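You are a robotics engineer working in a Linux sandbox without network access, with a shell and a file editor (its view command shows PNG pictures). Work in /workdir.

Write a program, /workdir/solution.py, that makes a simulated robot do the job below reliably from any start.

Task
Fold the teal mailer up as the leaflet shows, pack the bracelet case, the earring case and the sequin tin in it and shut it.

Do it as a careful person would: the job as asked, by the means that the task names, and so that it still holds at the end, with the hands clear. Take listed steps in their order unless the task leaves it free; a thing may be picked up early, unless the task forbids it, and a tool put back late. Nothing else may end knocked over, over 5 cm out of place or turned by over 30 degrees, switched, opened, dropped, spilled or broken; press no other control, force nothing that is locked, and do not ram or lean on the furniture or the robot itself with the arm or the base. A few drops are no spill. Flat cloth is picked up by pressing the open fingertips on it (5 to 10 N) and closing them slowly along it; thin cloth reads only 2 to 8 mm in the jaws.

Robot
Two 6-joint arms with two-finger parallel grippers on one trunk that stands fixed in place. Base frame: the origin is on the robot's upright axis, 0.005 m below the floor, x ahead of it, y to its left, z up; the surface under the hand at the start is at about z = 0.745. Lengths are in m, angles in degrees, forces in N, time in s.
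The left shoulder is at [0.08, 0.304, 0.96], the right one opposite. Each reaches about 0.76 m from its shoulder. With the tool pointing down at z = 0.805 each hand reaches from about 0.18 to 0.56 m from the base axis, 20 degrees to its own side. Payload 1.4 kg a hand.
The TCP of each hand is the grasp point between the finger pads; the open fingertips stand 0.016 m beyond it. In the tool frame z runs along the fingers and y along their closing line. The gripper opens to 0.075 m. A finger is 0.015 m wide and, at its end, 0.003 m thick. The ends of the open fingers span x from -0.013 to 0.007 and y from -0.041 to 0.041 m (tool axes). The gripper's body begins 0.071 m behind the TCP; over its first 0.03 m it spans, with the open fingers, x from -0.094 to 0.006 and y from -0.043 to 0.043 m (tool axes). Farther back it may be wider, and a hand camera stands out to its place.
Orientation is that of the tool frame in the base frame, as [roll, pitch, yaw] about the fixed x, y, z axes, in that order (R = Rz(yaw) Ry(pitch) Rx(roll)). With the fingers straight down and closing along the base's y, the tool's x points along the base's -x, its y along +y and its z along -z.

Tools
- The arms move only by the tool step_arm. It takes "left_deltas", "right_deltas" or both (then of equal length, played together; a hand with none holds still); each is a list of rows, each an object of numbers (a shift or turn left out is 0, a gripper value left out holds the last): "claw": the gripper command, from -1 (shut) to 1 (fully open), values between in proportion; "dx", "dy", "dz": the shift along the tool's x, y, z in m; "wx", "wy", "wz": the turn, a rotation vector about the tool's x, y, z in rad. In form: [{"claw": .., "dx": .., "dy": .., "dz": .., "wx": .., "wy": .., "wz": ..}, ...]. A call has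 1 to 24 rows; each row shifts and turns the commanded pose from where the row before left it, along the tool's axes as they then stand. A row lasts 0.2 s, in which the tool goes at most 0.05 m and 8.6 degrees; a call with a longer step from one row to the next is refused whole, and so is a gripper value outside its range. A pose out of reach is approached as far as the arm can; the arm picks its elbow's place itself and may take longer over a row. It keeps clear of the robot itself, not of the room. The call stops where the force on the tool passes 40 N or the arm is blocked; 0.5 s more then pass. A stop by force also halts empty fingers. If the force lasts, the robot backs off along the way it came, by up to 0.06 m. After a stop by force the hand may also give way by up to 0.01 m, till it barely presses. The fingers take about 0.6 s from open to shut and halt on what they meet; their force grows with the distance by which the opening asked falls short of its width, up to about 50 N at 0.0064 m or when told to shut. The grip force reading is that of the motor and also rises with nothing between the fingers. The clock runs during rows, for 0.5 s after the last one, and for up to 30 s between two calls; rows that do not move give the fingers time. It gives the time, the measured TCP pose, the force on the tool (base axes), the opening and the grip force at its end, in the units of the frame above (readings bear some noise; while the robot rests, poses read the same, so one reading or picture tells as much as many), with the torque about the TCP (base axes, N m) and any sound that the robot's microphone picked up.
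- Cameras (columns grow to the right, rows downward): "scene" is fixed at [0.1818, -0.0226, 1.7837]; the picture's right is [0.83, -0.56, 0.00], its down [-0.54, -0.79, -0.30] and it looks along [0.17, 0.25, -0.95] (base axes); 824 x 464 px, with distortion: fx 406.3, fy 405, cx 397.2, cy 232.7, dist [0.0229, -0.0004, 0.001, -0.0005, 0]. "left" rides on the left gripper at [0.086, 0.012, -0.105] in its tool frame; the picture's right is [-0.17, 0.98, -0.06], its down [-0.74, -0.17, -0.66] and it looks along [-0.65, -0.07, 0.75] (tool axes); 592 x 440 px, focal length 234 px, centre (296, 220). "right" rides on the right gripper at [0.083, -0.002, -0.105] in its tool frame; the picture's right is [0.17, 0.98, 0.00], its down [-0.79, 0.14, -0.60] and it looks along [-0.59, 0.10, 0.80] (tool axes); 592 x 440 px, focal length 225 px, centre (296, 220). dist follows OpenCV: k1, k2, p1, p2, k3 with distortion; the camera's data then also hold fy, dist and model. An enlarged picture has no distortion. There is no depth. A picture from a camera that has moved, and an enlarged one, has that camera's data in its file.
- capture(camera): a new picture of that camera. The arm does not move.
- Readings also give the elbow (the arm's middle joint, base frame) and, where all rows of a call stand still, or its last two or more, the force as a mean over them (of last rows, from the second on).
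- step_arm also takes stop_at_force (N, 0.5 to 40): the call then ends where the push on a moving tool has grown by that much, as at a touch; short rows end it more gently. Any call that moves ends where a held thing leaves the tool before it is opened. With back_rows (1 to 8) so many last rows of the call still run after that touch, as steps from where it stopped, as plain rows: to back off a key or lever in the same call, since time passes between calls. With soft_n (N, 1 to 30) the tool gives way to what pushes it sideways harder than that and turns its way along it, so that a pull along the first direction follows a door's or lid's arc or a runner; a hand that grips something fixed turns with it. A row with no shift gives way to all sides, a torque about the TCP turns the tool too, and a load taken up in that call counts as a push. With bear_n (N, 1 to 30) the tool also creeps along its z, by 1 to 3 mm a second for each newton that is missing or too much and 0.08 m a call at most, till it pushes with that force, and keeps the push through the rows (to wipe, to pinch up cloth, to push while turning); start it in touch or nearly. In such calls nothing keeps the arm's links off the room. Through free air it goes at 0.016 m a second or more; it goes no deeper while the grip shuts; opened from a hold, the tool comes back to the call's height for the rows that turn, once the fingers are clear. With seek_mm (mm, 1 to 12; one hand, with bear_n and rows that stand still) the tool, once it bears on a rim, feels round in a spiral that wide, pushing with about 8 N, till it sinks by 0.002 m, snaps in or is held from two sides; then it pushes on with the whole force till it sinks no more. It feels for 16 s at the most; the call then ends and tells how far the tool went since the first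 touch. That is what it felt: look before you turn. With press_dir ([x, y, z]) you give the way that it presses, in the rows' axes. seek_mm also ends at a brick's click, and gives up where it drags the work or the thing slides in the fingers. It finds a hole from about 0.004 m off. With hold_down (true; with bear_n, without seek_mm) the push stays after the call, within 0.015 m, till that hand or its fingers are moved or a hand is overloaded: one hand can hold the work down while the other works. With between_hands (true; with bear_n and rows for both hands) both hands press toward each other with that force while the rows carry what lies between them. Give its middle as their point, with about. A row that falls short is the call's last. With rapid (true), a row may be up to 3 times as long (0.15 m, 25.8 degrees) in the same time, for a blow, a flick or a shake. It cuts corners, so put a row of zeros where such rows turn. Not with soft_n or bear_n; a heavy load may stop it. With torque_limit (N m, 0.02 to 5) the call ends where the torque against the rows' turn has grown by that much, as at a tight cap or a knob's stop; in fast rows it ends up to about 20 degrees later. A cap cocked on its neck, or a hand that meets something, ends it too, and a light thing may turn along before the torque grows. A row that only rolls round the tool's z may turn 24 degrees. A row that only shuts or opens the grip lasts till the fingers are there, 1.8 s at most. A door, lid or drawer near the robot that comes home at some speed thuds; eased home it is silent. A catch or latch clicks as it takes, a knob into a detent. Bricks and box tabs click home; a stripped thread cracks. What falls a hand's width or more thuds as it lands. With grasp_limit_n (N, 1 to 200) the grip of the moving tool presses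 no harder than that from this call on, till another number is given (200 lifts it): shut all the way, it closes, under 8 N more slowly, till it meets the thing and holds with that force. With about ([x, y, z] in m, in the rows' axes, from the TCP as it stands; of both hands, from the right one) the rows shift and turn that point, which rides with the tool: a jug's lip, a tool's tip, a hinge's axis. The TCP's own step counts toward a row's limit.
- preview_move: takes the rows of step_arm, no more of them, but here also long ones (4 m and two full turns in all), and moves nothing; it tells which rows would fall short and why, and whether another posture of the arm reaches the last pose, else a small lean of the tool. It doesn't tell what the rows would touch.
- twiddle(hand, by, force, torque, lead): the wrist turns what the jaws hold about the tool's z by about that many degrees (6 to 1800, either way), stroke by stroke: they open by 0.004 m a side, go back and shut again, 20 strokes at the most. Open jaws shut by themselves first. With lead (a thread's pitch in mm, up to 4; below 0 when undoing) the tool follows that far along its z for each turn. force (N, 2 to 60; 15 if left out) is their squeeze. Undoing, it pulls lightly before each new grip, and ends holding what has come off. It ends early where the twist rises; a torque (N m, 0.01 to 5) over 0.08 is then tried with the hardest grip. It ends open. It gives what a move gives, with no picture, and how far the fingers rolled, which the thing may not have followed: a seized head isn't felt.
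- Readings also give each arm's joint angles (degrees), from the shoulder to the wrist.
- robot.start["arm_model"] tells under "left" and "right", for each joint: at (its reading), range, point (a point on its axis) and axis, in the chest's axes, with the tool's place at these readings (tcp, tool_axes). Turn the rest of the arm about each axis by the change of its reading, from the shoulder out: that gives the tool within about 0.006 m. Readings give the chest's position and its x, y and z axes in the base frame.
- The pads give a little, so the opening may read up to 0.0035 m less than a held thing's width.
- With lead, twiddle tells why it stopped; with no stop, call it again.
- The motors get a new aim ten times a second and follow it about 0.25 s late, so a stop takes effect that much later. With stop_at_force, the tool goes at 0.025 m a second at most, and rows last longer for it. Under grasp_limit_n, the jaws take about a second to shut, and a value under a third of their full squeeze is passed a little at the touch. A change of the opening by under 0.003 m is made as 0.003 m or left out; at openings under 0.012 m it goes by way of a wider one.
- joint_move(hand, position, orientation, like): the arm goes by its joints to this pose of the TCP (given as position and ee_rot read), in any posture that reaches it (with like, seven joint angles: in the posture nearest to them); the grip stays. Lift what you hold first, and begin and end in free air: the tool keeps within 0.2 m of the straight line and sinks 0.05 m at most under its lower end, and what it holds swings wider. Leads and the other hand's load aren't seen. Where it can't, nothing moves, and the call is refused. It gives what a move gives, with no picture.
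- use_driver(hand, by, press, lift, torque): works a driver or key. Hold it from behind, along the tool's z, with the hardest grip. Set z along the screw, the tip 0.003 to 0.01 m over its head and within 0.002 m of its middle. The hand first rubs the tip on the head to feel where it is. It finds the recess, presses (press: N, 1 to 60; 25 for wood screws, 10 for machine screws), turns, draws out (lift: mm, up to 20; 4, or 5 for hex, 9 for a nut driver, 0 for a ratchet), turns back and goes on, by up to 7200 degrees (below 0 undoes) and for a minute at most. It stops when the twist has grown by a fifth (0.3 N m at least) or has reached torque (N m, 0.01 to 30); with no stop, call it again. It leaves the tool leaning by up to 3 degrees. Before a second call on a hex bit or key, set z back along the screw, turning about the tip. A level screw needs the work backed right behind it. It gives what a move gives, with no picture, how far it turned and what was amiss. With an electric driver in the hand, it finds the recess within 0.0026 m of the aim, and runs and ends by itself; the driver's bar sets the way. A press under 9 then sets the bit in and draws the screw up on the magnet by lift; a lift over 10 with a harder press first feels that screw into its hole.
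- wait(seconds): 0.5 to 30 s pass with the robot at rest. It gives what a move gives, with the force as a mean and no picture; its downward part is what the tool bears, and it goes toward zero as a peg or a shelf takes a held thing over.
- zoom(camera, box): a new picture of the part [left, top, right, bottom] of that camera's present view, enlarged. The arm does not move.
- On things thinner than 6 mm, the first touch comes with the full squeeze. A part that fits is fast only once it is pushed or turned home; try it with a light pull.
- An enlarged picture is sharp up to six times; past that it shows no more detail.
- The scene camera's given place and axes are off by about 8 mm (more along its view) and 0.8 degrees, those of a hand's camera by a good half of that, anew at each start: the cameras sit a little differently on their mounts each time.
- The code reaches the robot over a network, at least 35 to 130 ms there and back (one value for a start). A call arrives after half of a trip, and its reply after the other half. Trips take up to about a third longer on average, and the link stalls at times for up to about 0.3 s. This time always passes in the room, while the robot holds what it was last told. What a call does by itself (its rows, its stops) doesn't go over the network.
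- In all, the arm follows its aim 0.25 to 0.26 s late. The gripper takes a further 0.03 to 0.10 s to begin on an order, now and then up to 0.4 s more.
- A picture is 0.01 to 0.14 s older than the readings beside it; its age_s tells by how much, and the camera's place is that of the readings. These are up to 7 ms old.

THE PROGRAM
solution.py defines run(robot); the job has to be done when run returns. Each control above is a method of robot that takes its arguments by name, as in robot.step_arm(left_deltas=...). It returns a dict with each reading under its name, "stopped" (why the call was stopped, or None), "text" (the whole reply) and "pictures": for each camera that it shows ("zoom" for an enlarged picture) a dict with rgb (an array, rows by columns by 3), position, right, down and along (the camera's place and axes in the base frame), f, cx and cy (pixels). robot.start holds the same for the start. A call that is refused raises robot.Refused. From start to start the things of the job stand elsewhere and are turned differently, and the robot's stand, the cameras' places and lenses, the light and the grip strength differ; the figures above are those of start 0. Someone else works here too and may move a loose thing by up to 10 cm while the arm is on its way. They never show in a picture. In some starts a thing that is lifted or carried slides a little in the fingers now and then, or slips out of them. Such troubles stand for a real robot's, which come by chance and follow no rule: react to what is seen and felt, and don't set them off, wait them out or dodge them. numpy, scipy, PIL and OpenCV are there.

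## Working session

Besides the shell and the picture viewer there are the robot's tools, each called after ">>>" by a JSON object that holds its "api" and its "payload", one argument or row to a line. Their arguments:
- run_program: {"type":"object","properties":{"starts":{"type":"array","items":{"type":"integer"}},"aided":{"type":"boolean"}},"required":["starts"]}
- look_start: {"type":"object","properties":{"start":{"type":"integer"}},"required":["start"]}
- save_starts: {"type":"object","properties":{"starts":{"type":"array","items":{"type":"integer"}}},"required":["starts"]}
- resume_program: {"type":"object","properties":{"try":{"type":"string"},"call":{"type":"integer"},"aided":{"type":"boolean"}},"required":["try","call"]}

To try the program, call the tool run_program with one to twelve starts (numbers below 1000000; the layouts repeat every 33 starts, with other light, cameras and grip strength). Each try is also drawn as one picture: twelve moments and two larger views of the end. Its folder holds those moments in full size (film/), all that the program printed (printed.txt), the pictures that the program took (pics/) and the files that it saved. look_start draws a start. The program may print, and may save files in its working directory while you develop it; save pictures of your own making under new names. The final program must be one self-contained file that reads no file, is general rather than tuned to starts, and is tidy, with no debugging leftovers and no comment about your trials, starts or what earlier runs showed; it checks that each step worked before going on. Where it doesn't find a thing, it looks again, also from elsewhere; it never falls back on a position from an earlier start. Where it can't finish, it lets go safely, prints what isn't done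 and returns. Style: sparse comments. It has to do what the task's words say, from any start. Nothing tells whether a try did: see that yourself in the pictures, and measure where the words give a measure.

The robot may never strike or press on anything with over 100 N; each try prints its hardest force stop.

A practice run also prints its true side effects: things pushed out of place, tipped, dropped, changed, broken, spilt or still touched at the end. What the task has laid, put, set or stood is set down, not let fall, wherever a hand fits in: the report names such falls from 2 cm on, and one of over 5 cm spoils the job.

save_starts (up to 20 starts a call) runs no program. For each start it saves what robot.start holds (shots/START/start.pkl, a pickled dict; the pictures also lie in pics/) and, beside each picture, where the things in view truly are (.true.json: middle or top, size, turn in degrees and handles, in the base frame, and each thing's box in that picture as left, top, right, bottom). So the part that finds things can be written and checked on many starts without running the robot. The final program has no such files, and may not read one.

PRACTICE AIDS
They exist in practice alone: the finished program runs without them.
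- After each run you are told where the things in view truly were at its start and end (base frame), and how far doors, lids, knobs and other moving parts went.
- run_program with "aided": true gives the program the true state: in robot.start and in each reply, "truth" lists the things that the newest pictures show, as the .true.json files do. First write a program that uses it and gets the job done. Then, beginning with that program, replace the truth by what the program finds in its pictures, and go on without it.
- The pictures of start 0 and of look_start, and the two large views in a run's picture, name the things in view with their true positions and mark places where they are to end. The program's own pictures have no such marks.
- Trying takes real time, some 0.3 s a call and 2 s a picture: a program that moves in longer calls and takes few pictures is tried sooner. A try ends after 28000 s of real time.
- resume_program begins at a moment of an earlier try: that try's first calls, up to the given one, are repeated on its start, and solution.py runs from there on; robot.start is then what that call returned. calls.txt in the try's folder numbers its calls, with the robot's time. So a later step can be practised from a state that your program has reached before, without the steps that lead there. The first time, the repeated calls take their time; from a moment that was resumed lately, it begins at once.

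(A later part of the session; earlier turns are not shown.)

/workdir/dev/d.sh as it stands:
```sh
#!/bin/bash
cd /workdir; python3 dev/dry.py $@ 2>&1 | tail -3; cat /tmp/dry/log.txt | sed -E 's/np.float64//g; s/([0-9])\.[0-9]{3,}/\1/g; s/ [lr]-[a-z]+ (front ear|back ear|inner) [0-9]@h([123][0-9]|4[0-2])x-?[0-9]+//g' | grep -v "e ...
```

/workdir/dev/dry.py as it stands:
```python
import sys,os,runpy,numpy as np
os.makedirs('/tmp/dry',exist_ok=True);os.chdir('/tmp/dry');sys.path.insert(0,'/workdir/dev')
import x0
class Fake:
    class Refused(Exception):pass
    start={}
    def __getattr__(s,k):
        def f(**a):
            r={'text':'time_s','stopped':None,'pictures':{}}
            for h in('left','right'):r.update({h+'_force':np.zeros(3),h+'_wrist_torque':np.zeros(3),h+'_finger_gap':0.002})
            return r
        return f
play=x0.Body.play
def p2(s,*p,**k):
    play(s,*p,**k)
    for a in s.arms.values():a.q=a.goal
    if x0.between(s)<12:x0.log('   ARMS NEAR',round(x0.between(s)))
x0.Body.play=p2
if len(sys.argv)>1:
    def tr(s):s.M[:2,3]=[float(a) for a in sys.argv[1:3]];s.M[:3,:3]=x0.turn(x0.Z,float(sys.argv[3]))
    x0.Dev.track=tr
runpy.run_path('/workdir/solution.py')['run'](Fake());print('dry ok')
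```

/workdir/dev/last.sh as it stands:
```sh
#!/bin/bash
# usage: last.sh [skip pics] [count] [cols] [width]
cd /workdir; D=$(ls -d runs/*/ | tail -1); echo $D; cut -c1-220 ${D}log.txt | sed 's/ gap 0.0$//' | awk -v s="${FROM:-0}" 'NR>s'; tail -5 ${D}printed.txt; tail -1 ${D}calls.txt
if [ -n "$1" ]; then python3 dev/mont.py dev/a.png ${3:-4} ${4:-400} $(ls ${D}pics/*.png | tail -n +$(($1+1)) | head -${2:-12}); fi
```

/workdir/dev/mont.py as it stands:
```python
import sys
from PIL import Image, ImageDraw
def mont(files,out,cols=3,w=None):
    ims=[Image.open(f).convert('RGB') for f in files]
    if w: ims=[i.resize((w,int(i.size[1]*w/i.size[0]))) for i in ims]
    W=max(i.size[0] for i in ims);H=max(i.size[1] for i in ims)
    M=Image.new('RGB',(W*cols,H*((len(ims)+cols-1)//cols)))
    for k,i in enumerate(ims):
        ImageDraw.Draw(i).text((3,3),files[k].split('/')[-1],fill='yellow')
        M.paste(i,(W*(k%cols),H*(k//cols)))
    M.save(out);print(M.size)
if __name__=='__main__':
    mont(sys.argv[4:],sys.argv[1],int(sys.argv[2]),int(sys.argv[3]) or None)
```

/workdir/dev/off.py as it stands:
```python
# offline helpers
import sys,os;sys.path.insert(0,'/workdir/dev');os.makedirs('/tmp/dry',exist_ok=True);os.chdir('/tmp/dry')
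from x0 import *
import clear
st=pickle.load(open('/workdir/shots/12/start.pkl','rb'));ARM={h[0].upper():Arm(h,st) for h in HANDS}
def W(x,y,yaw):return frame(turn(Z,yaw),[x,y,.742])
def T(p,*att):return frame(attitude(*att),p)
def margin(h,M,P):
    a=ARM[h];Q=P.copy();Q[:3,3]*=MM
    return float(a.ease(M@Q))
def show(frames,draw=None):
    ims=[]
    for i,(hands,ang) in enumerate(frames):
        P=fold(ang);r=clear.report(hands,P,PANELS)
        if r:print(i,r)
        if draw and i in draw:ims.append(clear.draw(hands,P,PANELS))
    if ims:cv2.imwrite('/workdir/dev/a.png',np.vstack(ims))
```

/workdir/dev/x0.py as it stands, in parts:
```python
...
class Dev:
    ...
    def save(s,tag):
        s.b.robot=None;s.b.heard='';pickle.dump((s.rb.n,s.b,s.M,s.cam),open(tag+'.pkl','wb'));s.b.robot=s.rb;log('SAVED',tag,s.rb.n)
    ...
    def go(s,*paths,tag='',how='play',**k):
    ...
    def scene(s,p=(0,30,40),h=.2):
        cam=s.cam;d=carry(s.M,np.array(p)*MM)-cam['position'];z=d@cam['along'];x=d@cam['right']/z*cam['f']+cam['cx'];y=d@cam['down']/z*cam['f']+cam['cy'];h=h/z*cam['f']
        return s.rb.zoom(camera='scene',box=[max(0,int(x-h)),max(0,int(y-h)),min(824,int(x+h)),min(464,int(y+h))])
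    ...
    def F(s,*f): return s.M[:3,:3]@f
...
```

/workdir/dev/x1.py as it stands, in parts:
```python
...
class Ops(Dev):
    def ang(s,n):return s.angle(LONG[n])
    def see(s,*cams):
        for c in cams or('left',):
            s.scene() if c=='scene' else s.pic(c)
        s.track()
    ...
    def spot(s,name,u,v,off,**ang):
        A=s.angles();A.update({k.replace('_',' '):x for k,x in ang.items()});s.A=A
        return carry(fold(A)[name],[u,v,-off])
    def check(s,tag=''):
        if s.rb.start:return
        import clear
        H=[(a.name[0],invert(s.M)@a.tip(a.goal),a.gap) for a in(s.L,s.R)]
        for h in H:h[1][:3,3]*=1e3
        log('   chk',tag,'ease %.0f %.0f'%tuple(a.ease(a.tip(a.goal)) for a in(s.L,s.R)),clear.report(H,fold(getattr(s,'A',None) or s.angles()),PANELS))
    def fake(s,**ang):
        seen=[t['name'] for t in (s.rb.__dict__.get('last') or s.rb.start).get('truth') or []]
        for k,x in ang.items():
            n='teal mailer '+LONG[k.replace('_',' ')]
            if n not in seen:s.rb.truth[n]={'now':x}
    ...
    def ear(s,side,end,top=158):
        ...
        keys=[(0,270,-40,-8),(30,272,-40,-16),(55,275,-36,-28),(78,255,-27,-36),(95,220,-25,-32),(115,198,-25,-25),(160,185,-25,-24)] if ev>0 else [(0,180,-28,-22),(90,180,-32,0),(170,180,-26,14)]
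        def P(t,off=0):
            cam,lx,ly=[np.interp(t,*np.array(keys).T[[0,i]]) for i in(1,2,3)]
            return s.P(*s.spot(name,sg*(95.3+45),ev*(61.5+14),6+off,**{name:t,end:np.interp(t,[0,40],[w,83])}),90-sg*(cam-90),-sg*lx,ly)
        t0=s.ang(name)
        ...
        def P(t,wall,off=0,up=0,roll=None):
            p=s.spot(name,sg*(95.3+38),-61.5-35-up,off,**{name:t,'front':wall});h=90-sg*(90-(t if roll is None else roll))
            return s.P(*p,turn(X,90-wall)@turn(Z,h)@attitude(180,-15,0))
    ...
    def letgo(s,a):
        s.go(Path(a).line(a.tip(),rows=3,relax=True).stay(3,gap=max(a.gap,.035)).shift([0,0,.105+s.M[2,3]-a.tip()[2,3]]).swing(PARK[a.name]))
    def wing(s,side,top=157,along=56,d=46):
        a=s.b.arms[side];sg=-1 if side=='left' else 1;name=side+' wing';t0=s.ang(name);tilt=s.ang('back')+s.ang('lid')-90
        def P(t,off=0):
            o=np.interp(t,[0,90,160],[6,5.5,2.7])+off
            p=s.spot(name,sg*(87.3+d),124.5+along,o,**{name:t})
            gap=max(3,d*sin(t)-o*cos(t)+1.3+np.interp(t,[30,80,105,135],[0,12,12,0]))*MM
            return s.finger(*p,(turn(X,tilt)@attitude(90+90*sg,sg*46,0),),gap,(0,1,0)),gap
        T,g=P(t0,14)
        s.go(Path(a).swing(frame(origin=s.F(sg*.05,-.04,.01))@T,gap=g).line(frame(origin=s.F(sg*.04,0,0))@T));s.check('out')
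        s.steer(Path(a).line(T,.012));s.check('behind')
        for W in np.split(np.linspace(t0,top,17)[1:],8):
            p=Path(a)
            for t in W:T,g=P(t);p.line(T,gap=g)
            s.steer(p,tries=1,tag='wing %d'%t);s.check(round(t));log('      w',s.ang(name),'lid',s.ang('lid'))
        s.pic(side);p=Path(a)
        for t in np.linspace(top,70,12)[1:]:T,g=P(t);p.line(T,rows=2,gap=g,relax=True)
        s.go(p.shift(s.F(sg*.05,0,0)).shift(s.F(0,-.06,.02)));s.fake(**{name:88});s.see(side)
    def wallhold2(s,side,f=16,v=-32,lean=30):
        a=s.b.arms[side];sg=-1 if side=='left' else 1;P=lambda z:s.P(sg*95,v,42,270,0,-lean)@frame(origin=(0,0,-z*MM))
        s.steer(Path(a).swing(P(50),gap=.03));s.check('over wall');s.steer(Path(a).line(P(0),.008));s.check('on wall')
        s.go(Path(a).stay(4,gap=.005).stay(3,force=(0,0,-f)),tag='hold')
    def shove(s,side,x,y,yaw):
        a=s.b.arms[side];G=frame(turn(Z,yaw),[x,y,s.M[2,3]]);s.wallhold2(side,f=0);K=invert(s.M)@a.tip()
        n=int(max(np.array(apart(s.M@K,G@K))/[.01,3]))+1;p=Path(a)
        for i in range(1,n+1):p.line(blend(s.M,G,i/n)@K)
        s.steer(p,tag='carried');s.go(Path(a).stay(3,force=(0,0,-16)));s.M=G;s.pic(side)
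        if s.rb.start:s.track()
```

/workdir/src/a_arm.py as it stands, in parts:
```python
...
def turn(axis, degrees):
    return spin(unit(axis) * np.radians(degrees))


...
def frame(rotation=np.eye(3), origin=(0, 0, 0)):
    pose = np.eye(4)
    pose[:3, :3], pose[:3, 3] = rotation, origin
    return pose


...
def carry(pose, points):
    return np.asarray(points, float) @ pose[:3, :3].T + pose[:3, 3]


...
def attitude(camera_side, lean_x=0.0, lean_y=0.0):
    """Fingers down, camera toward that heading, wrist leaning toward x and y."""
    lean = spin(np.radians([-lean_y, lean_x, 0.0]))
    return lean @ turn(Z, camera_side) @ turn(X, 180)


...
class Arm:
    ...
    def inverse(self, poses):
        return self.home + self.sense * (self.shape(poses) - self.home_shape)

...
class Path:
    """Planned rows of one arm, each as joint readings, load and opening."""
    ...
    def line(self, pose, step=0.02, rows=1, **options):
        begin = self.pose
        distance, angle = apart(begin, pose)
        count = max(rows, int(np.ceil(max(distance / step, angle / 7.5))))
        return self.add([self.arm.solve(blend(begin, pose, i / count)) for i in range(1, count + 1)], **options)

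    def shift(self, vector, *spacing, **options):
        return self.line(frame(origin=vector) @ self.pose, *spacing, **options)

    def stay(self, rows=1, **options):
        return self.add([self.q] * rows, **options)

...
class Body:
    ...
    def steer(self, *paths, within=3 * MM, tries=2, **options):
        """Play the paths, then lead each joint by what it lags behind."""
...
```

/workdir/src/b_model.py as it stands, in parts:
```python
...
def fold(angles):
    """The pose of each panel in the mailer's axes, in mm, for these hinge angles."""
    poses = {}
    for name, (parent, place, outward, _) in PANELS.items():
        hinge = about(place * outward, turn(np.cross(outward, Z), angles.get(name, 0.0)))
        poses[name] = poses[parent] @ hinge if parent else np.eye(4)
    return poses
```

```bash
cd /workdir && cat > /tmp/w.py <<'EOF'
exec(open('/workdir/dev/off.py').read())
sin=lambda a:np.sin(np.radians(a));cos=lambda a:np.cos(np.radians(a))
a=ARM['R'];print(np.degrees(a.limits).T)
def wingP(sg,t,tilt,lean,yaw=0,out=0):
    p=carry(fold({'back':89,'lid':-9,'right wing':t,'left wing':t})['right wing' if sg>0 else 'left wing'],[sg*133,180,-6]);gap=max(3,46*sin(t)+12)
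    R=turn(Z,sg*yaw)@turn(X,tilt)@attitude(90+90*sg,sg*lean,0)
    return frame(R,p+[sg*out,gap/2,0])
for t in(0,90,160):print(t,np.degrees(a.inverse(W(.39,.13,-76)@frame(wingP(1,t,-10,46)[:3,:3],wingP(1,t,-10,46)[:3,3]*MM))))
for tilt,lean,yw in((-10,46,0),(0,46,0),(0,35,0),(8,40,0)):
  print('tilt',tilt,'lean',lean)
  for y in(0,.07,.14,.21):
    print(' y',y,' | '.join(' '.join('%3.0f/%3.0f'%tuple(min(margin(h,W(x,y,yaw),wingP(sg,t,tilt,lean,yw,o)) for t,o in((0,30),(90,0),(160,0))) for h,sg in(('L',-1),('R',1))) for yaw in(-95,-80,-65)) for x in(.32,.36,.40)))
EOF
python3 /tmp/w.py
```

```text
[[-145.  -85.   22.  -85.    5. -115.]
 [ 170.  115.  172.   85.  175.  115.]]
0 [18.7 82.7 13.7 88.8 43.4 96.8]
90 [ 23.5  63.1  50.6  66.3  43.2 103.7]
160 [ 28.4  68.   42.   64.8  43.4 110.9]
tilt -10 lean 46
 y 0  10/ -4 -11/ 16 -32/-14 |  12/ -2  -9/  8 -30/-25 |   8/  0  -7/ -5 -28/-25
 y 0.07  13/-18   7/  2 -13/-12 |   6/-15   8/  6 -13/-19 |  -3/-12   8/  4 -13/-20
 y 0.14   2/-29  17/ -9   9/-12 |  -6/-26  15/ -5   6/-13 | -21/-23  10/ -2   4/-14
 y 0.21 -11/-38   5/-18  18/ -8 | -23/-34   1/-14  18/ -8 | -31/-31  -4/-11  17/ -8
tilt 0 lean 46
 y 0   9/ -4 -11/ 16 -30/  3 |  11/ -2  -8/ 18 -28/-18 |  13/  0  -6/ 13 -26/-18
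 y 0.07  24/-17   7/  2 -13/  9 |  19/-14   7/  5 -13/-11 |  12/-11   8/  8 -12/-12
 y 0.14  11/-27  26/ -8   9/ 11 |   6/-24  24/ -5   6/ -8 |  -3/-21  23/ -2   4/ -8
 y 0.21  -1/-34  14/-16  26/ -8 |  -9/-31  11/-13  25/ -8 | -26/-28   8/-10  21/ -8
tilt 0 lean 35
 y 0   8/ -4 -10/ 13 -29/  9 |  10/ -2  -8/ 15 -26/ -7 |  12/  0  -6/ 16 -24/-14
 y 0.07  21/-16   5/  2 -13/ 13 |  22/-13   6/  5 -12/ -9 |  16/-10   6/  8 -11/ -9
 y 0.14  18/-25  21/ -7   5/ 11 |  13/-21  20/ -4   4/ -8 |   6/-18  19/ -1   3/ -8
 y 0.21   8/-31  20/-14  24/ -8 |   2/-28  18/-11  20/ -8 | -10/-25  14/ -8  17/ -8
tilt 8 lean 40
 y 0   8/ -4 -10/ 14 -28/ 19 |  11/ -1  -7/ 16 -25/  7 |  12/  1  -5/ 18 -23/ -9
 y 0.07  23/-15   5/  3 -13/ 20 |  24/-12   6/  5 -12/ 13 |  24/ -9   7/  8 -11/ -8
 y 0.14  24/-24  23/ -7   6/ 11 |  20/-20  22/ -3   5/ 11 |  14/-18  21/ -1   3/ -8
 y 0.21  12/-30  25/-13  26/  4 |   7/-27  24/-10  22/ -8 |  -1/-24  22/ -7  18/ -8
```

```bash
cd /workdir && cat > /tmp/w.py <<'EOF'
exec(open('/workdir/dev/off.py').read())
sin=lambda a:np.sin(np.radians(a));cos=lambda a:np.cos(np.radians(a))
def wingP(sg,t,lid,tilt,lean,out=0):
    p=carry(fold({'back':89,'lid':lid,'right wing':t,'left wing':t})['right wing' if sg>0 else 'left wing'],[sg*133,180,-6-out/2]);gap=max(3,46*sin(t)+12*(t>30))
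    R=turn(X,tilt)@attitude(90+90*sg,sg*lean,0)
    return frame(R,p+[sg*out,gap/2,0])
for tilt,lean in((8,40),(12,33)):
  print('tilt',tilt,'lean',lean)
  for y in(0,.07,.14,.21,.28):
    print(' y %.2f'%y,' | '.join(' '.join('%3.0f/%3.0f'%tuple(min(margin(o,W(x,y,yaw),T([-sg*95,-45,70],270,0,-30)),*(margin(h,W(x,y,yaw),wingP(sg,*k)) for k in((0,-9,22,33,25),(90,tilt,tilt,lean),(160,tilt,tilt,lean)))) for h,o,sg in(('L','R',-1),('R','L',1))) for yaw in(-95,-80,-65,-50)) for x in(.32,.36,.40)))
EOF
python3 /tmp/w.py
```

```text
tilt 8 lean 40
 y 0.00  -8/ -8 -11/ -8 -31/ -8 -51/ -9 |  -2/ -2  -9/ -5 -27/ -8 -47/ -8 |  12/ -0  -6/ 18 -25/ 13 -43/-13
 y 0.07  -8/-17  -7/ -8 -15/ -8 -37/ -9 |  -2/-13   5/ -5 -14/ -8 -34/ -8 |  24/-11   6/  7 -13/ 13 -32/ -8
 y 0.14  -8/-25  -7/ -8   5/ -8 -16/ -9 |  -2/-22  15/ -5   3/ -8 -17/ -8 |  27/-19  21/ -1   2/ 13 -17/ -8
 y 0.21  -8/-31  -7/-26  13/ -8 -10/ -9 |  -2/-28  15/-11  22/ -8   3/ -8 |  21/-25  35/ -8  18/ -8  -1/ -8
 y 0.28  -8/-36  -7/-20  13/-40  -9/ -9 |  -2/-33  15/-17  37/ -8  21/ -8 |  -8/-30  20/-14  25/ -8  15/ -8
tilt 12 lean 33
 y 0.00  -8/ -8 -12/ -8 -32/ -8 -54/ -9 |  -2/ -3  -9/ -5 -28/ -8 -48/ -8 |  10/ -1  -7/ 16 -25/ 13 -44/ -8
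 y 0.07  -8/-17  -7/ -8 -17/ -8 -39/ -9 |  -2/-13   3/ -5 -15/ -8 -35/ -8 |  22/-11   5/  7 -13/ 13 -32/ -8
 y 0.14  -8/-25  -7/ -8   1/ -8 -19/ -9 |  -2/-21  15/ -5   1/ -8 -19/ -8 |  27/-18  18/ -1   0/ 13 -18/ -8
 y 0.21  -8/-31  -7/-26  13/ -8 -12/ -9 |  -2/-27  15/-11  18/ -8  -0/ -8 |  27/-24  32/ -8  15/ -8  -3/ -8
 y 0.28  -8/-35  -7/-19  13/-40 -11/ -9 |  -2/-32  15/-16  34/ -8  18/ -8 |  -8/-29  20/-13  25/ -8  12/ -8
```

```bash
cd /workdir && python3 - <<'EOF'
s=open('dev/x1.py').read()
s=s.replace("t0=s.ang(name);tilt=s.ang('back')+s.ang('lid')-90","t0=s.ang(name);l0=s.ang('lid')")
s=s.replace("""        def P(t,off=0):
            o=np.interp(t,[0,90,160],[6,5.5,2.7])+off
            p=s.spot(name,sg*(87.3+d),124.5+along,o,**{name:t})""","""        def P(t,off=0):
            o=np.interp(t,[0,90,160],[9,5.5,2.7])+off;tilt=np.interp(t,[20,70],[22,8]);lean=np.interp(t,[20,70],[35,42])
            p=s.spot(name,sg*(87.3+d),124.5+along,o,**{name:t,'lid':np.interp(t,[t0,t0+20],[l0,9])})""")
s=s.replace("attitude(90+90*sg,sg*46,0),),gap,(0,1,0))","attitude(90+90*sg,sg*lean,0),),gap,(0,1,0))")
s=s.replace("frame(origin=s.F(sg*.05,-.04,.01))@T,gap=g).line(frame(origin=s.F(sg*.04,0,0))@T)","frame(origin=s.F(sg*.03,-.05,0))@T,gap=g).line(frame(origin=s.F(sg*.025,0,0))@T)")
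open('dev/x1.py','w').write(s)
EOF
cat > solution.py <<'EOF'
import sys;sys.path.insert(0,'/workdir/dev')
from x1 import *
def run(robot):
    s=d=Ops(robot,'073_start12/right.pkl');L,R,F=d.L,d.R,d.F
    d.fake(front=89,tuck=19,left_inner=103,left_top=77,left_outer=90,right_inner=103,right_outer=90,right_top=77,back=89,lid=-9,left_back_ear=90,right_back_ear=90,left_front_ear=90,right_front_ear=90)
    s.go(Path(R).shift(s.F(.09,-.02,.02)))
    s.shove('left',.40,.07,-70);s.wing('right');s.save('rwing')
    s.letgo(L);s.shove('right',.41,.12,-90);s.wing('left');s.save('wings');s.scene((0,30,90),.2)
EOF
dev/d.sh
```

```text
dry ok
   chk out ease 14 31 l-left outer 1@h27x7 l-left top 0@h30x8
   chk behind ease 14 27 l-left outer 1@h27x7 l-left top 0@h30x8 r-right wing 2@h27x7
   chk 20 ease 14 28 l-left outer 1@h27x7 l-left top 0@h30x8 r-right wing 0@h17x7
      w 0 lid -9
   chk 39 ease 14 28 l-left outer 1@h27x7 l-left top 0@h30x8
      w 0 lid -9
   chk 59 ease 14 28 l-left outer 1@h27x7 l-left top 0@h30x8
      w 0 lid -9
   chk 78 ease 14 26 l-left outer 1@h27x7 l-left top 0@h30x8
      w 0 lid -9
   chk 98 ease 14 23 l-left outer 1@h27x7 l-left top 0@h30x8
      w 0 lid -9
   chk 118 ease 14 20 l-left outer 1@h27x7 l-left top 0@h30x8
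      w 0 lid -9
   chk 137 ease 14 18 l-left outer 1@h27x7 l-left top 0@h30x8 r-lid 2@h55x8 r-right wing 2@h55x8
      w 0 lid -9
   chk 157 ease 14 17 l-left outer 1@h27x7 l-left top 0@h30x8 r-lid 1@h69x8 r-tuck 8@h73x8 r-right wing 2@h69x8
      w 0 lid -9
SAVED rwing 495
   chk over wall ease 5 56 
   chk on wall ease 5 59 r-right wing 1@h70x-92
   chk out ease 44 47 r-right wing 3@h62x-95 r-right outer 1@h27x7 r-right top 0@h30x8
   chk behind ease 40 47 l-left wing 2@h27x7 r-right wing 3@h62x-95 r-right outer 1@h27x7 r-right top 0@h30x8
   chk 20 ease 42 47 l-left wing 0@h17x7 r-right wing 1@h62x-95 r-right outer 1@h27x7 r-right top 0@h30x8
      w 0 lid -9
   chk 39 ease 43 47 r-right wing 1@h62x-95 r-right outer 1@h27x7 r-right top 0@h30x8
      w 0 lid -9
   chk 59 ease 42 47 r-right wing 1@h62x-95 r-right outer 1@h27x7 r-right top 0@h30x8
      w 0 lid -9
   chk 78 ease 40 47 r-right wing 1@h62x-95 r-right outer 1@h27x7 r-right top 0@h30x8
      w 0 lid -9
   chk 98 ease 37 47 r-right wing 1@h62x-95 r-right outer 1@h27x7 r-right top 0@h30x8
      w 0 lid -9
   chk 118 ease 33 47 r-right wing 1@h62x-95 r-right outer 1@h27x7 r-right top 0@h30x8
      w 0 lid -9
   chk 137 ease 30 47 l-lid 2@h55x8 l-left wing 2@h55x8 r-right wing 1@h62x-95 r-right outer 1@h27x7 r-right top 0@h30x8
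      w 0 lid -9
   chk 157 ease 28 47 l-lid 1@h69x8 l-tuck 8@h73x8 l-left wing 2@h69x8 r-right wing 1@h62x-95 r-right outer 1@h27x7 r-right top 0@h30x8
      w 0 lid -9
SAVED wings 516
```

```bash
cd /workdir && python3 - <<'EOF'
s=open('dev/x1.py').read()
s=s.replace("P=lambda z:s.P(sg*95,v,42,270,0,-lean)@frame(origin=(0,0,-z*MM))","P=lambda z:s.P(sg*52,-62,38,90-90*sg,sg*18,0)@frame(origin=(0,0,-z*MM))")
s=s.replace("""s.check('on wall')
        s.go(Path(a).stay(4,gap=.005)""","""s.check('on wall')
        s.go(Path(a).stay(4,gap=0)""")
open('dev/x1.py','w').write(s)
EOF
dev/d.sh | grep -v '   w '
```

```text
dry ok
   chk out ease 46 31 l-front 1@h27x7
   chk behind ease 46 27 l-front 1@h27x7 r-right wing 2@h27x7
   chk 20 ease 46 28 l-front 1@h27x7 r-right wing 0@h17x7
   chk 39 ease 46 28 l-front 1@h27x7
   chk 59 ease 46 28 l-front 1@h27x7
   chk 78 ease 46 26 l-front 1@h27x7
   chk 98 ease 46 23 l-front 1@h27x7
   chk 118 ease 46 20 l-front 1@h27x7
   chk 137 ease 46 18 l-front 1@h27x7 r-lid 2@h55x8 r-right wing 2@h55x8
   chk 157 ease 46 17 l-front 1@h27x7 r-lid 1@h69x8 r-tuck 8@h73x8 r-right wing 2@h69x8
SAVED rwing 495
   chk over wall ease 5 37 
   chk on wall ease 5 46 
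   chk out ease 44 48 r-front 1@h27x7
   chk behind ease 40 48 l-left wing 2@h27x7 r-front 1@h27x7
   chk 20 ease 42 48 l-left wing 0@h17x7 r-front 1@h27x7
   chk 39 ease 43 48 r-front 1@h27x7
   chk 59 ease 42 48 r-front 1@h27x7
   chk 78 ease 40 48 r-front 1@h27x7
   chk 98 ease 37 48 r-front 1@h27x7
   chk 118 ease 33 48 r-front 1@h27x7
   chk 137 ease 30 48 l-lid 2@h55x8 l-left wing 2@h55x8 r-front 1@h27x7
   chk 157 ease 28 48 l-lid 1@h69x8 l-tuck 8@h73x8 l-left wing 2@h69x8 r-front 1@h27x7
SAVED wings 517
```

>>> {"api": "resume_program", "payload": {
  "try": "073_start12",
  "call": 474,
  "aided": true
}}

```text
start 12: the program ran to its end; ended at 800 s after 47 calls; force stops 0; side effects: mailer front is still touched; picture: runs/074_start12/film.png
truly, at the start (base frame, m): teal mailer middle [0.4, 0.095, 0.742], turned -98.0 degrees; bracelet case middle [0.498, -0.207, 0.758], turned 96.0 degrees; teal mailer inside top [0.404, 0.094, 0.744], turned -98.0 degrees; earring case middle [0.388, -0.193, 0.758], turned 134.0 degrees; sequin tin middle [0.317, -0.218, 0.758], turned -92.0 degrees; teal mailer front wall middle [0.308, 0.107, 0.742], turned to 0.0 degrees (shut 90.0, open 0.0); teal mailer left front ear middle [0.326, 0.228, 0.742], turned to -0.0 degrees (shut 90.0, open 0.0); teal mailer right front ear middle [0.293, -0.014, 0.742], turned to -0.0 degrees (shut 90.0, open 0.0); teal mailer left outer wall middle [0.418, 0.223, 0.742], turned to 0.0 degrees (shut 90.0, open 0.0); teal mailer right outer wall middle [0.383, -0.034, 0.742], turned to 0.0 degrees (shut 90.0, open 0.0); teal mailer back wall middle [0.492, 0.082, 0.742], turned to -0.0 degrees (shut 90.0, open 0.0); teal mailer left wall top middle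 [0.422, 0.258, 0.742], turned to 0.0 degrees (shut 90.0, open 0.0); teal mailer right wall top middle [0.378, -0.069, 0.742], turned to 0.0 degrees (shut 90.0, open 0.0); teal mailer right inner wall middle [0.373, -0.103, 0.742], turned to 0.0 degrees (shut 90.0, open 0.0); order board middle [0.418, -0.208, 0.745], turned -89.0 degrees; teal mailer left inner wall middle [0.427, 0.292, 0.742], turned to 0.0 degrees (shut 90.0, open 0.0)
truly, at the end (base frame, m): teal mailer middle [0.413, 0.12, 0.742], turned -91.0 degrees; bracelet case middle [0.498, -0.207, 0.758], turned 96.0 degrees; teal mailer inside top [0.417, 0.119, 0.744], turned -91.0 degrees; earring case middle [0.388, -0.193, 0.758], turned 134.0 degrees; teal mailer front wall middle [0.352, 0.121, 0.773], turned to 90.4 degrees (shut 90.0, open 0.0); teal mailer right inner wall middle [0.411, 0.028, 0.776], turned to 103.8 degrees (shut 90.0, open 0.0); teal mailer right wall top middle [0.411, 0.024, 0.806], turned to 75.3 degrees (shut 90.0, open 0.0); teal mailer right outer wall middle [0.411, 0.021, 0.774], turned to 89.7 degrees (shut 90.0, open 0.0); teal mailer left lid wing middle [0.461, 0.225, 0.866], turned to 35.4 degrees (shut 90.0, open 0.0); teal mailer left wall top middle [0.416, 0.215, 0.806], turned to 76.3 degrees (shut 90.0, open 0.0); teal mailer right lid wing middle [0.455, 0.013, 0.866], turned to 36.4 degrees (shut 90.0, open 0.0); teal mailer left outer wall middle [0.416, 0.218, 0.774], turned to 89.7 degrees (shut 90.0, open 0.0); teal mailer back wall middle [0.474, 0.118, 0.774], turned to 90.9 degrees (shut 90.0, open 0.0); teal mailer left inner wall middle [0.415, 0.211, 0.776], turned to 102.9 degrees (shut 90.0, open 0.0); teal mailer left back ear middle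 [0.449, 0.214, 0.772], turned to 89.6 degrees (shut 90.0, open 0.0); teal mailer lid middle [0.472, 0.118, 0.865], turned to 0.8 degrees (shut 90.0, open 0.0)
truly, parts that move: teal mailer front wall turns from 90 (shut) to 0 (open) degrees: 0 at the start, 0 to 91.2 on the way, 90.4 at the end; teal mailer left front ear turns from 90 (shut) to 0 (open) degrees: -0 at the start, -0 to 89.6 on the way, 89.6 at the end; teal mailer right front ear turns from 90 (shut) to 0 (open) degrees: -0 at the start, -0 to 90 on the way, 89.6 at the end; teal mailer left outer wall turns from 90 (shut) to 0 (open) degrees: 0 at the start, 0 to 89.9 on the way, 89.7 at the end; teal mailer right outer wall turns from 90 (shut) to 0 (open) degrees: 0 at the start, 0 to 90.4 on the way, 89.7 at the end; teal mailer back wall turns from 90 (shut) to 0 (open) degrees: -0 at the start, -0 to 91.2 on the way, 90.9 at the end; teal mailer left wall top turns from 90 (shut) to 0 (open) degrees: 0 at the start, 0 to 76.4 on the way, 76.3 at the end; teal mailer right wall top turns from 90 (shut) to 0 (open) degrees: 0 at the start, 0 to 79.5 on the way, 75.3 at the end
```

```bash
cd /workdir && dev/last.sh; python3 dev/mont.py dev/a.png 4 400 $(ls $(ls -d runs/*/|tail -1)pics/*.png|tail -7)
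```

```text
runs/074_start12/
#479 hold l at-52,-62,38 err1,1,0 F-1,1,2 g 2.4 59.8
#481 carried l at55,-99,38 err1,4,1 F0,0,2 g 2.4 59.9
  #483 406,71,742 y-69 B=89 F=89 Li=103 Lo=90 Lt=76 Rbe=90 Rfe=90 Ri=104 Ro=90 Rt=75
#487 wing 19 r at133,51,119 err3,10,5 F2,9,-2 g 8.0 0.0
      w 11.5 lid -1.3
#488 wing 39 r at128,40,118 err4,5,2 F-1,-2,0 g 26.4 0.1
      w 22.4 lid -1.3
#489 wing 58 r at117,37,116 err7,1,1 F1,-5,0 g 44.0 0.1
      w 43.1 lid 6.7
#490 wing 78 r at102,35,114 err-3,-4,3 F1,-4,1 g 56.6 0.1
      w 80.7 lid 2.3
#491 wing 98 r at86,34,114 err-5,-7,-2 F1,3,-0 g 59.6 0.0
      w 46.0 lid -0.8
#492 wing 117 r at70,33,114 err-3,-2,-1 F0,1,-1 g 51.2 0.1
      w 44.7 lid 0.1
#493 wing 137 r at56,34,115 err3,0,-1 F1,-1,-1 g 34.8 0.8
      w 37.5 lid 3.3
#494 wing 157 r at46,41,116 err10,4,2 F3,-5,0 g 22.4 0.7
      w 26.4 lid 2.2
  #495 406,73,744 y-68 t2 F=90 L=2 Lbe=90 Lfe=90 Li=103 Lo=90 Lt=76 Rbe=90 Rt=75 Rw=26 T=17
  #498 406,72,743 y-69 t1 B=91 F=90 Lbe=90 Li=103 Lo=90 Lt=76 Rfe=90 Ri=104 Ro=90 Rt=75 Rw=36
SAVED rwing 498
#503 hold r at52,-62,38 err-0,0,-1 F0,1,1 g 2.4 59.8
#504 carried r at-17,-55,37 err0,-2,1 F2,-2,0 g 2.4 59.5
  #506 411,122,742 y-90 B=90 F=90 L=-1 Li=103 Lt=76 Rbe=90 Rfe=90 Ri=104 Ro=90 Rt=75 Rw=36
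#509 wing 19 l at-133,48,119 err-3,7,1 F-1,6,-1 g 9.6 0.0
      w 12.0 lid -0.9
#510 wing 39 l at-128,42,118 err-4,5,2 F2,-2,-0 g 27.2 0.0
      w 25.2 lid -0.9
#511 wing 59 l at-117,38,117 err-5,1,0 F-1,-3,0 g 44.0 0.2
      w 50.2 lid -0.9
#512 wing 78 l at-102,37,115 err2,-6,-1 F-4,3,-2 g 56.8 0.1
      w 82.7 lid -0.9
#513 wing 98 l at-86,36,115 err4,-5,-1 F-2,7,-3 g 59.8 0.0
      w 39.4 lid 0.8
#514 wing 117 l at-70,35,115 err2,-1,2 F-2,4,-1 g 51.2 0.3
      w 39.4 lid 0.9
#515 wing 137 l at-56,36,115 err-0,2,0 F-2,2,-1 g 35.0 0.2
      w 39.2 lid 3.7
#516 wing 157 l at-46,42,116 err-9,4,-1 F-4,-3,1 g 22.0 2.4
      w 27.7 lid 6.0
  #517 413,119,742 y-91 F=90 L=6 Lbe=90 Lt=76 Lw=28 Rbe=90 Rfe=90 Ri=104 Ro=90 Rt=75 T=16
  #520 413,120,742 y-91 B=91 F=90 Lo=90 Lt=76 Lw=35 Rbe=90 Rfe=90 Ri=104 Ro=90 Rt=75 Rw=36
SAVED wings 520
  #521 413,120,742 y-91 B=91 F=90 Lo=90 Lt=76 Lw=35 Rbe=90 Rfe=90 Ri=104 Ro=90 Rt=75 Rw=36
521 799.7 s zoom
(1600, 594)
```

View /workdir/dev/a.png

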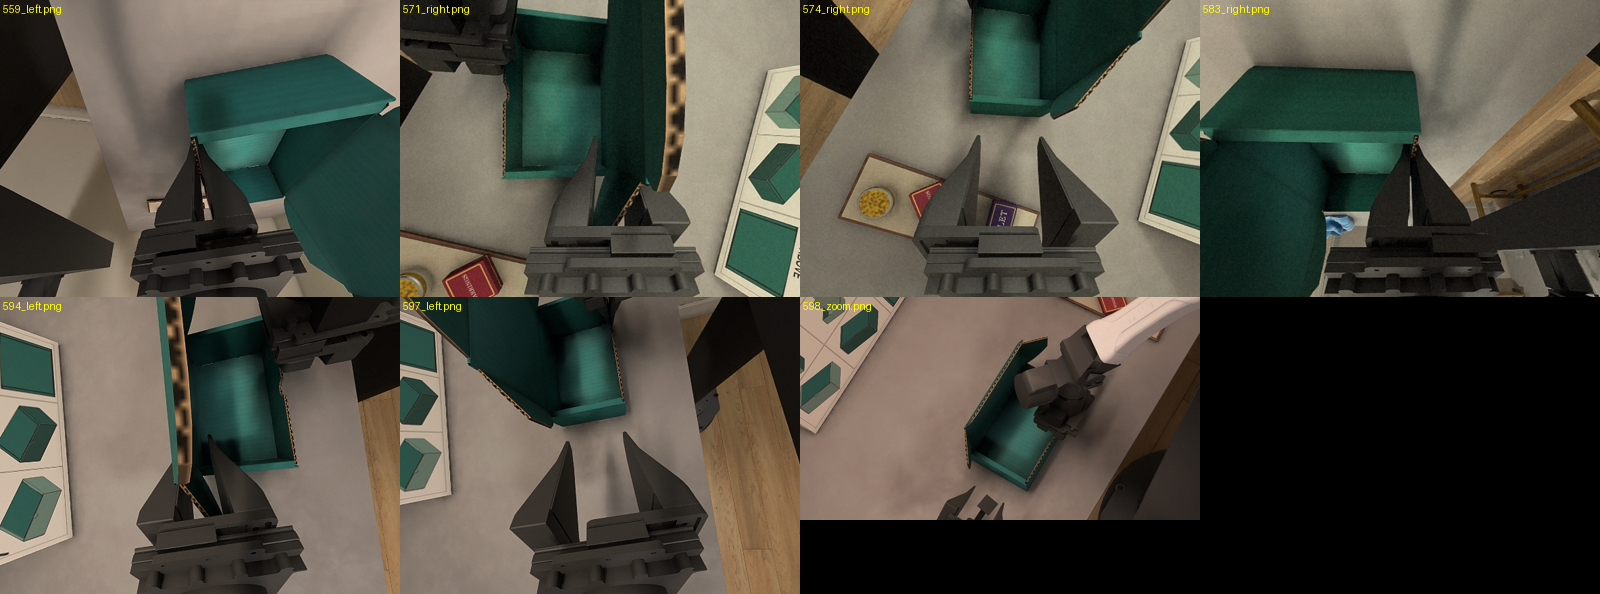

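```bash
cd /workdir
python3 - <<'EOF'
s=open('dev/x1.py').read()
s=s.replace("top=157,along=56,d=46","top=157,along=60")
s=s.replace("tilt=np.interp(t,[20,70],[22,8]);","d=np.interp(t,[20,55,110,150],[46,36,36,42]);tilt=np.interp(t,[20,70],[22,5]);")
s=s.replace("[t0,t0+20],[l0,9]","[t0,t0+20,110,130],[l0,1,1,5]")
s=s.replace("""            s.steer(p,tries=1,tag='wing %d'%t)""","""            s.go(p,tag='wing %d'%t)""")
s=s.replace("""for t in W:T,g=P(t);p.line(T,gap=g)""","""for t in W:T,g=P(t);p.line(T,gap=g,force=s.F(-sg*sin(t),-max(0,cos(t)),0)*2)""")
open('dev/x1.py','w').write(s)
EOF
cat > solution.py <<'EOF'
import sys;sys.path.insert(0,'/workdir/dev')
from x1 import *
def run(robot):
    s=d=Ops(robot,'074_start12/rwing.pkl',at=483);L,R,F=d.L,d.R,d.F
    d.fake(front=89,tuck=19,left_inner=103,left_top=77,left_outer=90,right_inner=103,right_outer=90,right_top=77,back=89,lid=-9,left_back_ear=90,right_back_ear=90,left_front_ear=90,right_front_ear=90)
    s.go(Path(L).stay(3,gap=0,force=(0,0,-14)));s.see('left')
    s.wing('right');s.save('rwing')
    s.letgo(L);s.shove('right',.41,.12,-90);s.wing('left');s.save('wings');s.scene((0,30,90),.2)
EOF
dev/d.sh | grep -v '   w ' | head -3
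```

```text
dry ok
   chk out ease 46 32 l-front 1@h20x7
   chk behind ease 46 28 l-front 1@h20x7 r-right wing 2@h27x7
```

>>> {"api": "resume_program", "payload": {
  "try": "074_start12",
  "call": 483,
  "aided": true
}}

```text
start 12: the program ran to its end; ended at 805 s after 42 calls; force stops 0; side effects: mailer front is still touched; picture: runs/075_start12/film.png
truly, at the start (base frame, m): teal mailer middle [0.4, 0.095, 0.742], turned -98.0 degrees; bracelet case middle [0.498, -0.207, 0.758], turned 96.0 degrees; teal mailer inside top [0.404, 0.094, 0.744], turned -98.0 degrees; earring case middle [0.388, -0.193, 0.758], turned 134.0 degrees; sequin tin middle [0.317, -0.218, 0.758], turned -92.0 degrees; teal mailer front wall middle [0.308, 0.107, 0.742], turned to 0.0 degrees (shut 90.0, open 0.0); teal mailer left front ear middle [0.326, 0.228, 0.742], turned to -0.0 degrees (shut 90.0, open 0.0); teal mailer right front ear middle [0.293, -0.014, 0.742], turned to -0.0 degrees (shut 90.0, open 0.0); teal mailer left outer wall middle [0.418, 0.223, 0.742], turned to 0.0 degrees (shut 90.0, open 0.0); teal mailer right outer wall middle [0.383, -0.034, 0.742], turned to 0.0 degrees (shut 90.0, open 0.0); teal mailer back wall middle [0.492, 0.082, 0.742], turned to -0.0 degrees (shut 90.0, open 0.0); teal mailer left wall top middle [0.422, 0.258, 0.742], turned to 0.0 degrees (shut 90.0, open 0.0); teal mailer right wall top middle [0.378, -0.069, 0.742], turned to 0.0 degrees (shut 90.0, open 0.0); teal mailer right inner wall middle [0.373, -0.103, 0.742], turned to 0.0 degrees (shut 90.0, open 0.0); order board middle [0.418, -0.208, 0.745], turned -89.0 degrees; teal mailer left inner wall middle [0.427, 0.292, 0.742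], turned to 0.0 degrees (shut 90.0, open 0.0)
truly, at the end (base frame, m): teal mailer middle [0.407, 0.125, 0.743], turned -88.0 degrees; bracelet case middle [0.498, -0.207, 0.758], turned 96.0 degrees; teal mailer inside top [0.411, 0.125, 0.745], turned -88.0 degrees; earring case middle [0.388, -0.193, 0.758], turned 134.0 degrees; teal mailer front wall middle [0.345, 0.123, 0.773], turned to 90.3 degrees (shut 90.0, open 0.0); teal mailer right inner wall middle [0.409, 0.034, 0.776], turned to 101.4 degrees (shut 90.0, open 0.0); teal mailer right wall top middle [0.409, 0.03, 0.807], turned to 77.8 degrees (shut 90.0, open 0.0); teal mailer right outer wall middle [0.409, 0.027, 0.775], turned to 89.7 degrees (shut 90.0, open 0.0); teal mailer left lid wing middle [0.455, 0.237, 0.868], turned to 7.1 degrees (shut 90.0, open 0.0); teal mailer right back ear middle [0.443, 0.031, 0.773], turned to 89.6 degrees (shut 90.0, open 0.0); teal mailer left wall top middle [0.402, 0.22, 0.807], turned to 76.3 degrees (shut 90.0, open 0.0); teal mailer left outer wall middle [0.403, 0.223, 0.775], turned to 89.7 degrees (shut 90.0, open 0.0); teal mailer left inner wall middle [0.403, 0.216, 0.777], turned to 102.9 degrees (shut 90.0, open 0.0); teal mailer back wall middle [0.467, 0.127, 0.776], turned to 91.0 degrees (shut 90.0, open 0.0); teal mailer left back ear middle [0.436, 0.221, 0.773], turned to 89.6 degrees (shut 90.0, open 0.0); teal mailer right lid wing middle [0.462, 0.017, 0.867], turned to 9.6 degrees (shut 90.0, open 0.0)
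truly, parts that move: teal mailer front wall turns from 90 (shut) to 0 (open) degrees: 0 at the start, 0 to 91.2 on the way, 90.3 at the end; teal mailer left front ear turns from 90 (shut) to 0 (open) degrees: -0 at the start, -0 to -0 on the way, -0 at the end; teal mailer right front ear turns from 90 (shut) to 0 (open) degrees: -0 at the start, -0 to 89.6 on the way, 89.6 at the end; teal mailer left outer wall turns from 90 (shut) to 0 (open) degrees: 0 at the start, 0 to 89.7 on the way, 89.7 at the end; teal mailer right outer wall turns from 90 (shut) to 0 (open) degrees: 0 at the start, 0 to 89.8 on the way, 89.7 at the end; teal mailer back wall turns from 90 (shut) to 0 (open) degrees: -0 at the start, -0 to 91.2 on the way, 91 at the end; teal mailer left wall top turns from 90 (shut) to 0 (open) degrees: 0 at the start, 0 to 76.3 on the way, 76.3 at the end; teal mailer right wall top turns from 90 (shut) to 0 (open) degrees: 0 at the start, 0 to 77.8 on the way, 77.8 at the end
```

```bash
cd /workdir && dev/last.sh; python3 dev/mont.py dev/a.png 4 400 $(ls $(ls -d runs/*/|tail -1)pics/*.png|tail -7)
```

```text
runs/075_start12/
  #487 406,71,742 y-69 B=89 F=89 Li=103 Lo=90 Lt=76 Rbe=90 Rfe=90 Ri=104 Ro=90 Rt=75
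#491 wing 19 r at133,59,125 err-0,1,-0 F3,7,-0 g 8.0 0.0
      w 12.8 lid -0.9
#492 wing 39 r at123,49,125 err6,3,-1 F1,-5,-1 g 23.6 0.0
      w 19.6 lid 2.3
#493 wing 58 r at112,48,125 err6,7,4 F2,-2,-0 g 35.2 0.0
      w 23.9 lid 3.9
#494 wing 78 r at100,47,124 err8,15,8 F2,-4,-0 g 46.6 0.0
      w 21.1 lid 6.8
#495 wing 98 r at87,46,124 err13,19,7 F6,7,0 g 49.2 0.1
      w 21.4 lid 8.0
#496 wing 117 r at74,43,122 err15,22,9 F6,8,2 g 43.0 0.1
      w 22.7 lid 9.6
#497 wing 137 r at60,40,121 err19,21,9 F7,7,2 g 30.8 0.0
      w 25.0 lid 11.0
#498 wing 157 r at50,45,121 err14,17,12 F4,-3,0 g 20.2 0.1
      w 16.9 lid 11.4
  #499 405,71,744 y-69 t2 F=90 L=11 Li=103 Lo=90 Lt=76 Rbe=90 Ri=104 Ro=90 Rt=75 Rw=17 T=8
  #502 403,68,743 y-71 t1 B=91 F=90 Lbe=90 Li=103 Lo=90 Lt=76 Rbe=90 Ri=101 Ro=90 Rt=78 Rw=10
SAVED rwing 502
#507 hold r at52,-62,38 err-0,-2,-2 F1,-2,0 g 2.2 59.3
#508 carried r at-19,-54,36 err-1,1,1 F5,-7,0 g 2.2 60.3
  #510 410,122,742 y-90 B=91 F=90 L=1 Lbe=90 Li=103 Lo=90 Lt=76 Rbe=90 Ri=101 Ro=90 Rt=78 Rw=10
#513 wing 19 l at-133,56,124 err-1,-2,-1 F-1,5,-0 g 9.6 0.0
      w 10.5 lid 0.6
#514 wing 39 l at-123,49,125 err-7,3,-1 F0,-5,-0 g 23.2 0.0
      w 13.2 lid 0.6
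#515 wing 59 l at-112,48,125 err-4,6,1 F-2,-2,0 g 36.0 0.0
      w 18.0 lid 11.1
#516 wing 78 l at-100,47,124 err-7,13,4 F-3,2,2 g 46.4 0.0
      w 16.4 lid 11.4
#517 wing 98 l at-87,46,124 err-10,18,6 F-6,7,-1 g 49.2 0.2
      w 17.7 lid 12.2
#518 wing 117 l at-74,43,122 err-9,19,8 F-6,6,-0 g 42.8 0.1
      w 21.5 lid 13.3
#519 wing 137 l at-60,40,121 err-12,21,9 F-7,7,1 g 30.4 0.1
      w 20.1 lid 14.0
#520 wing 157 l at-50,45,121 err-6,18,9 F-3,-1,2 g 19.8 0.0
      w 10.6 lid 13.4
  #521 410,122,744 y-90 t2 B=91 F=91 L=13 Lbe=90 Li=103 Lo=90 Lt=76 Lw=11 Ri=101 Ro=90 Rt=78 T=-9
  #524 407,125,743 y-88 t1 B=91 F=90 Lbe=90 Li=103 Lo=90 Lt=76 Lw=7 Rbe=90 Ri=101 Ro=90 Rt=78 Rw=10
SAVED wings 524
  #525 407,125,743 y-88 t1 B=91 F=90 Lbe=90 Li=103 Lo=90 Lt=76 Lw=7 Rbe=90 Ri=101 Ro=90 Rt=78
525 804.8 s zoom
(1600, 594)
```

View /workdir/dev/a.png

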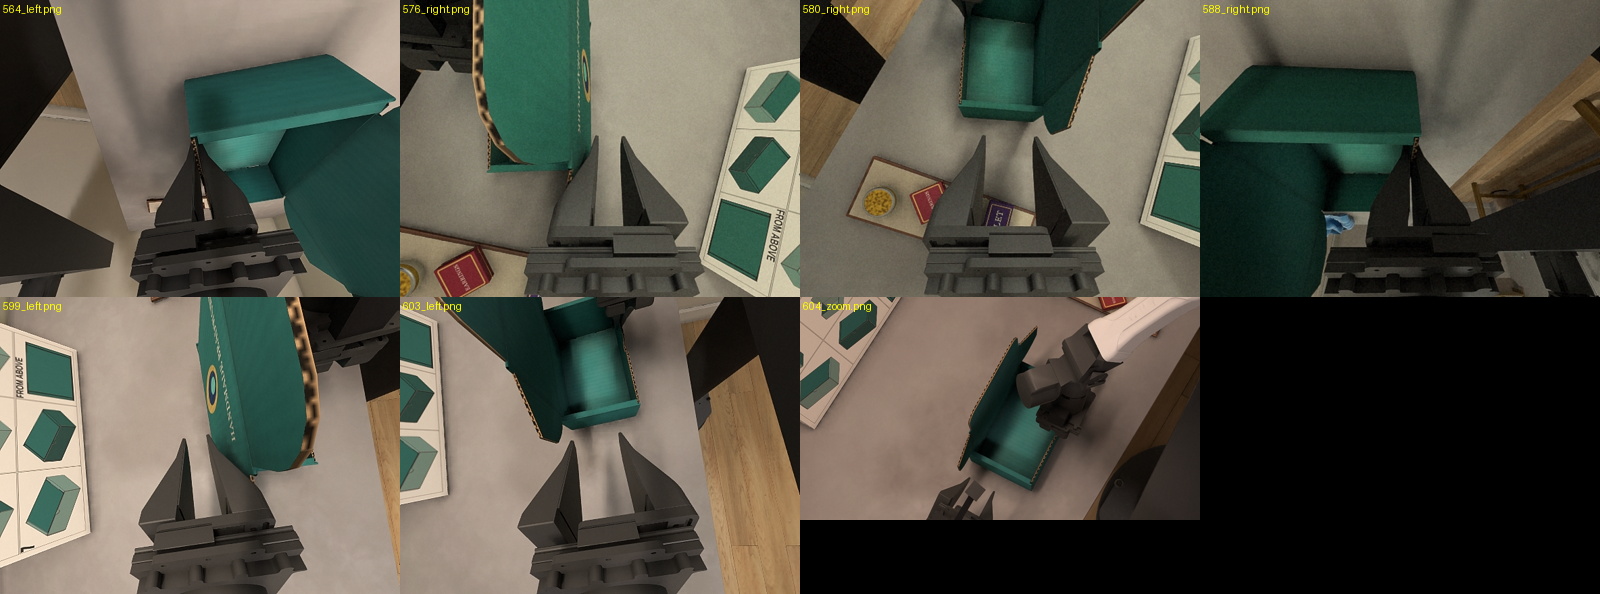

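```bash
cd /workdir
python3 - <<'EOF'
s=open('dev/x1.py').read()
s=s.replace("top=157,along=60","top=157,along=55")
s=s.replace("[20,55,110,150],[46,36,36,42]","[50,80,110,150],[48,40,38,42]")
s=s.replace("[t0,t0+20,110,130],[l0,1,1,5]","[t0,t0+20,max(50,t0+21),max(80,t0+22),110,130],[l0,6,6,0,0,5]")
s=s.replace("""            s.go(p,tag='wing %d'%t)""","""            s.steer(p,tries=1,tag='wing %d'%t)""")
s=s.replace(""",force=s.F(-sg*sin(t),-max(0,cos(t)),0)*2)""",""",force=s.F(-sg*sin(t),-max(0,cos(t)),0)*1.5)""")
open('dev/x1.py','w').write(s)
EOF
dev/d.sh | grep -v '   w ' | head -1
```

```text
dry ok
```

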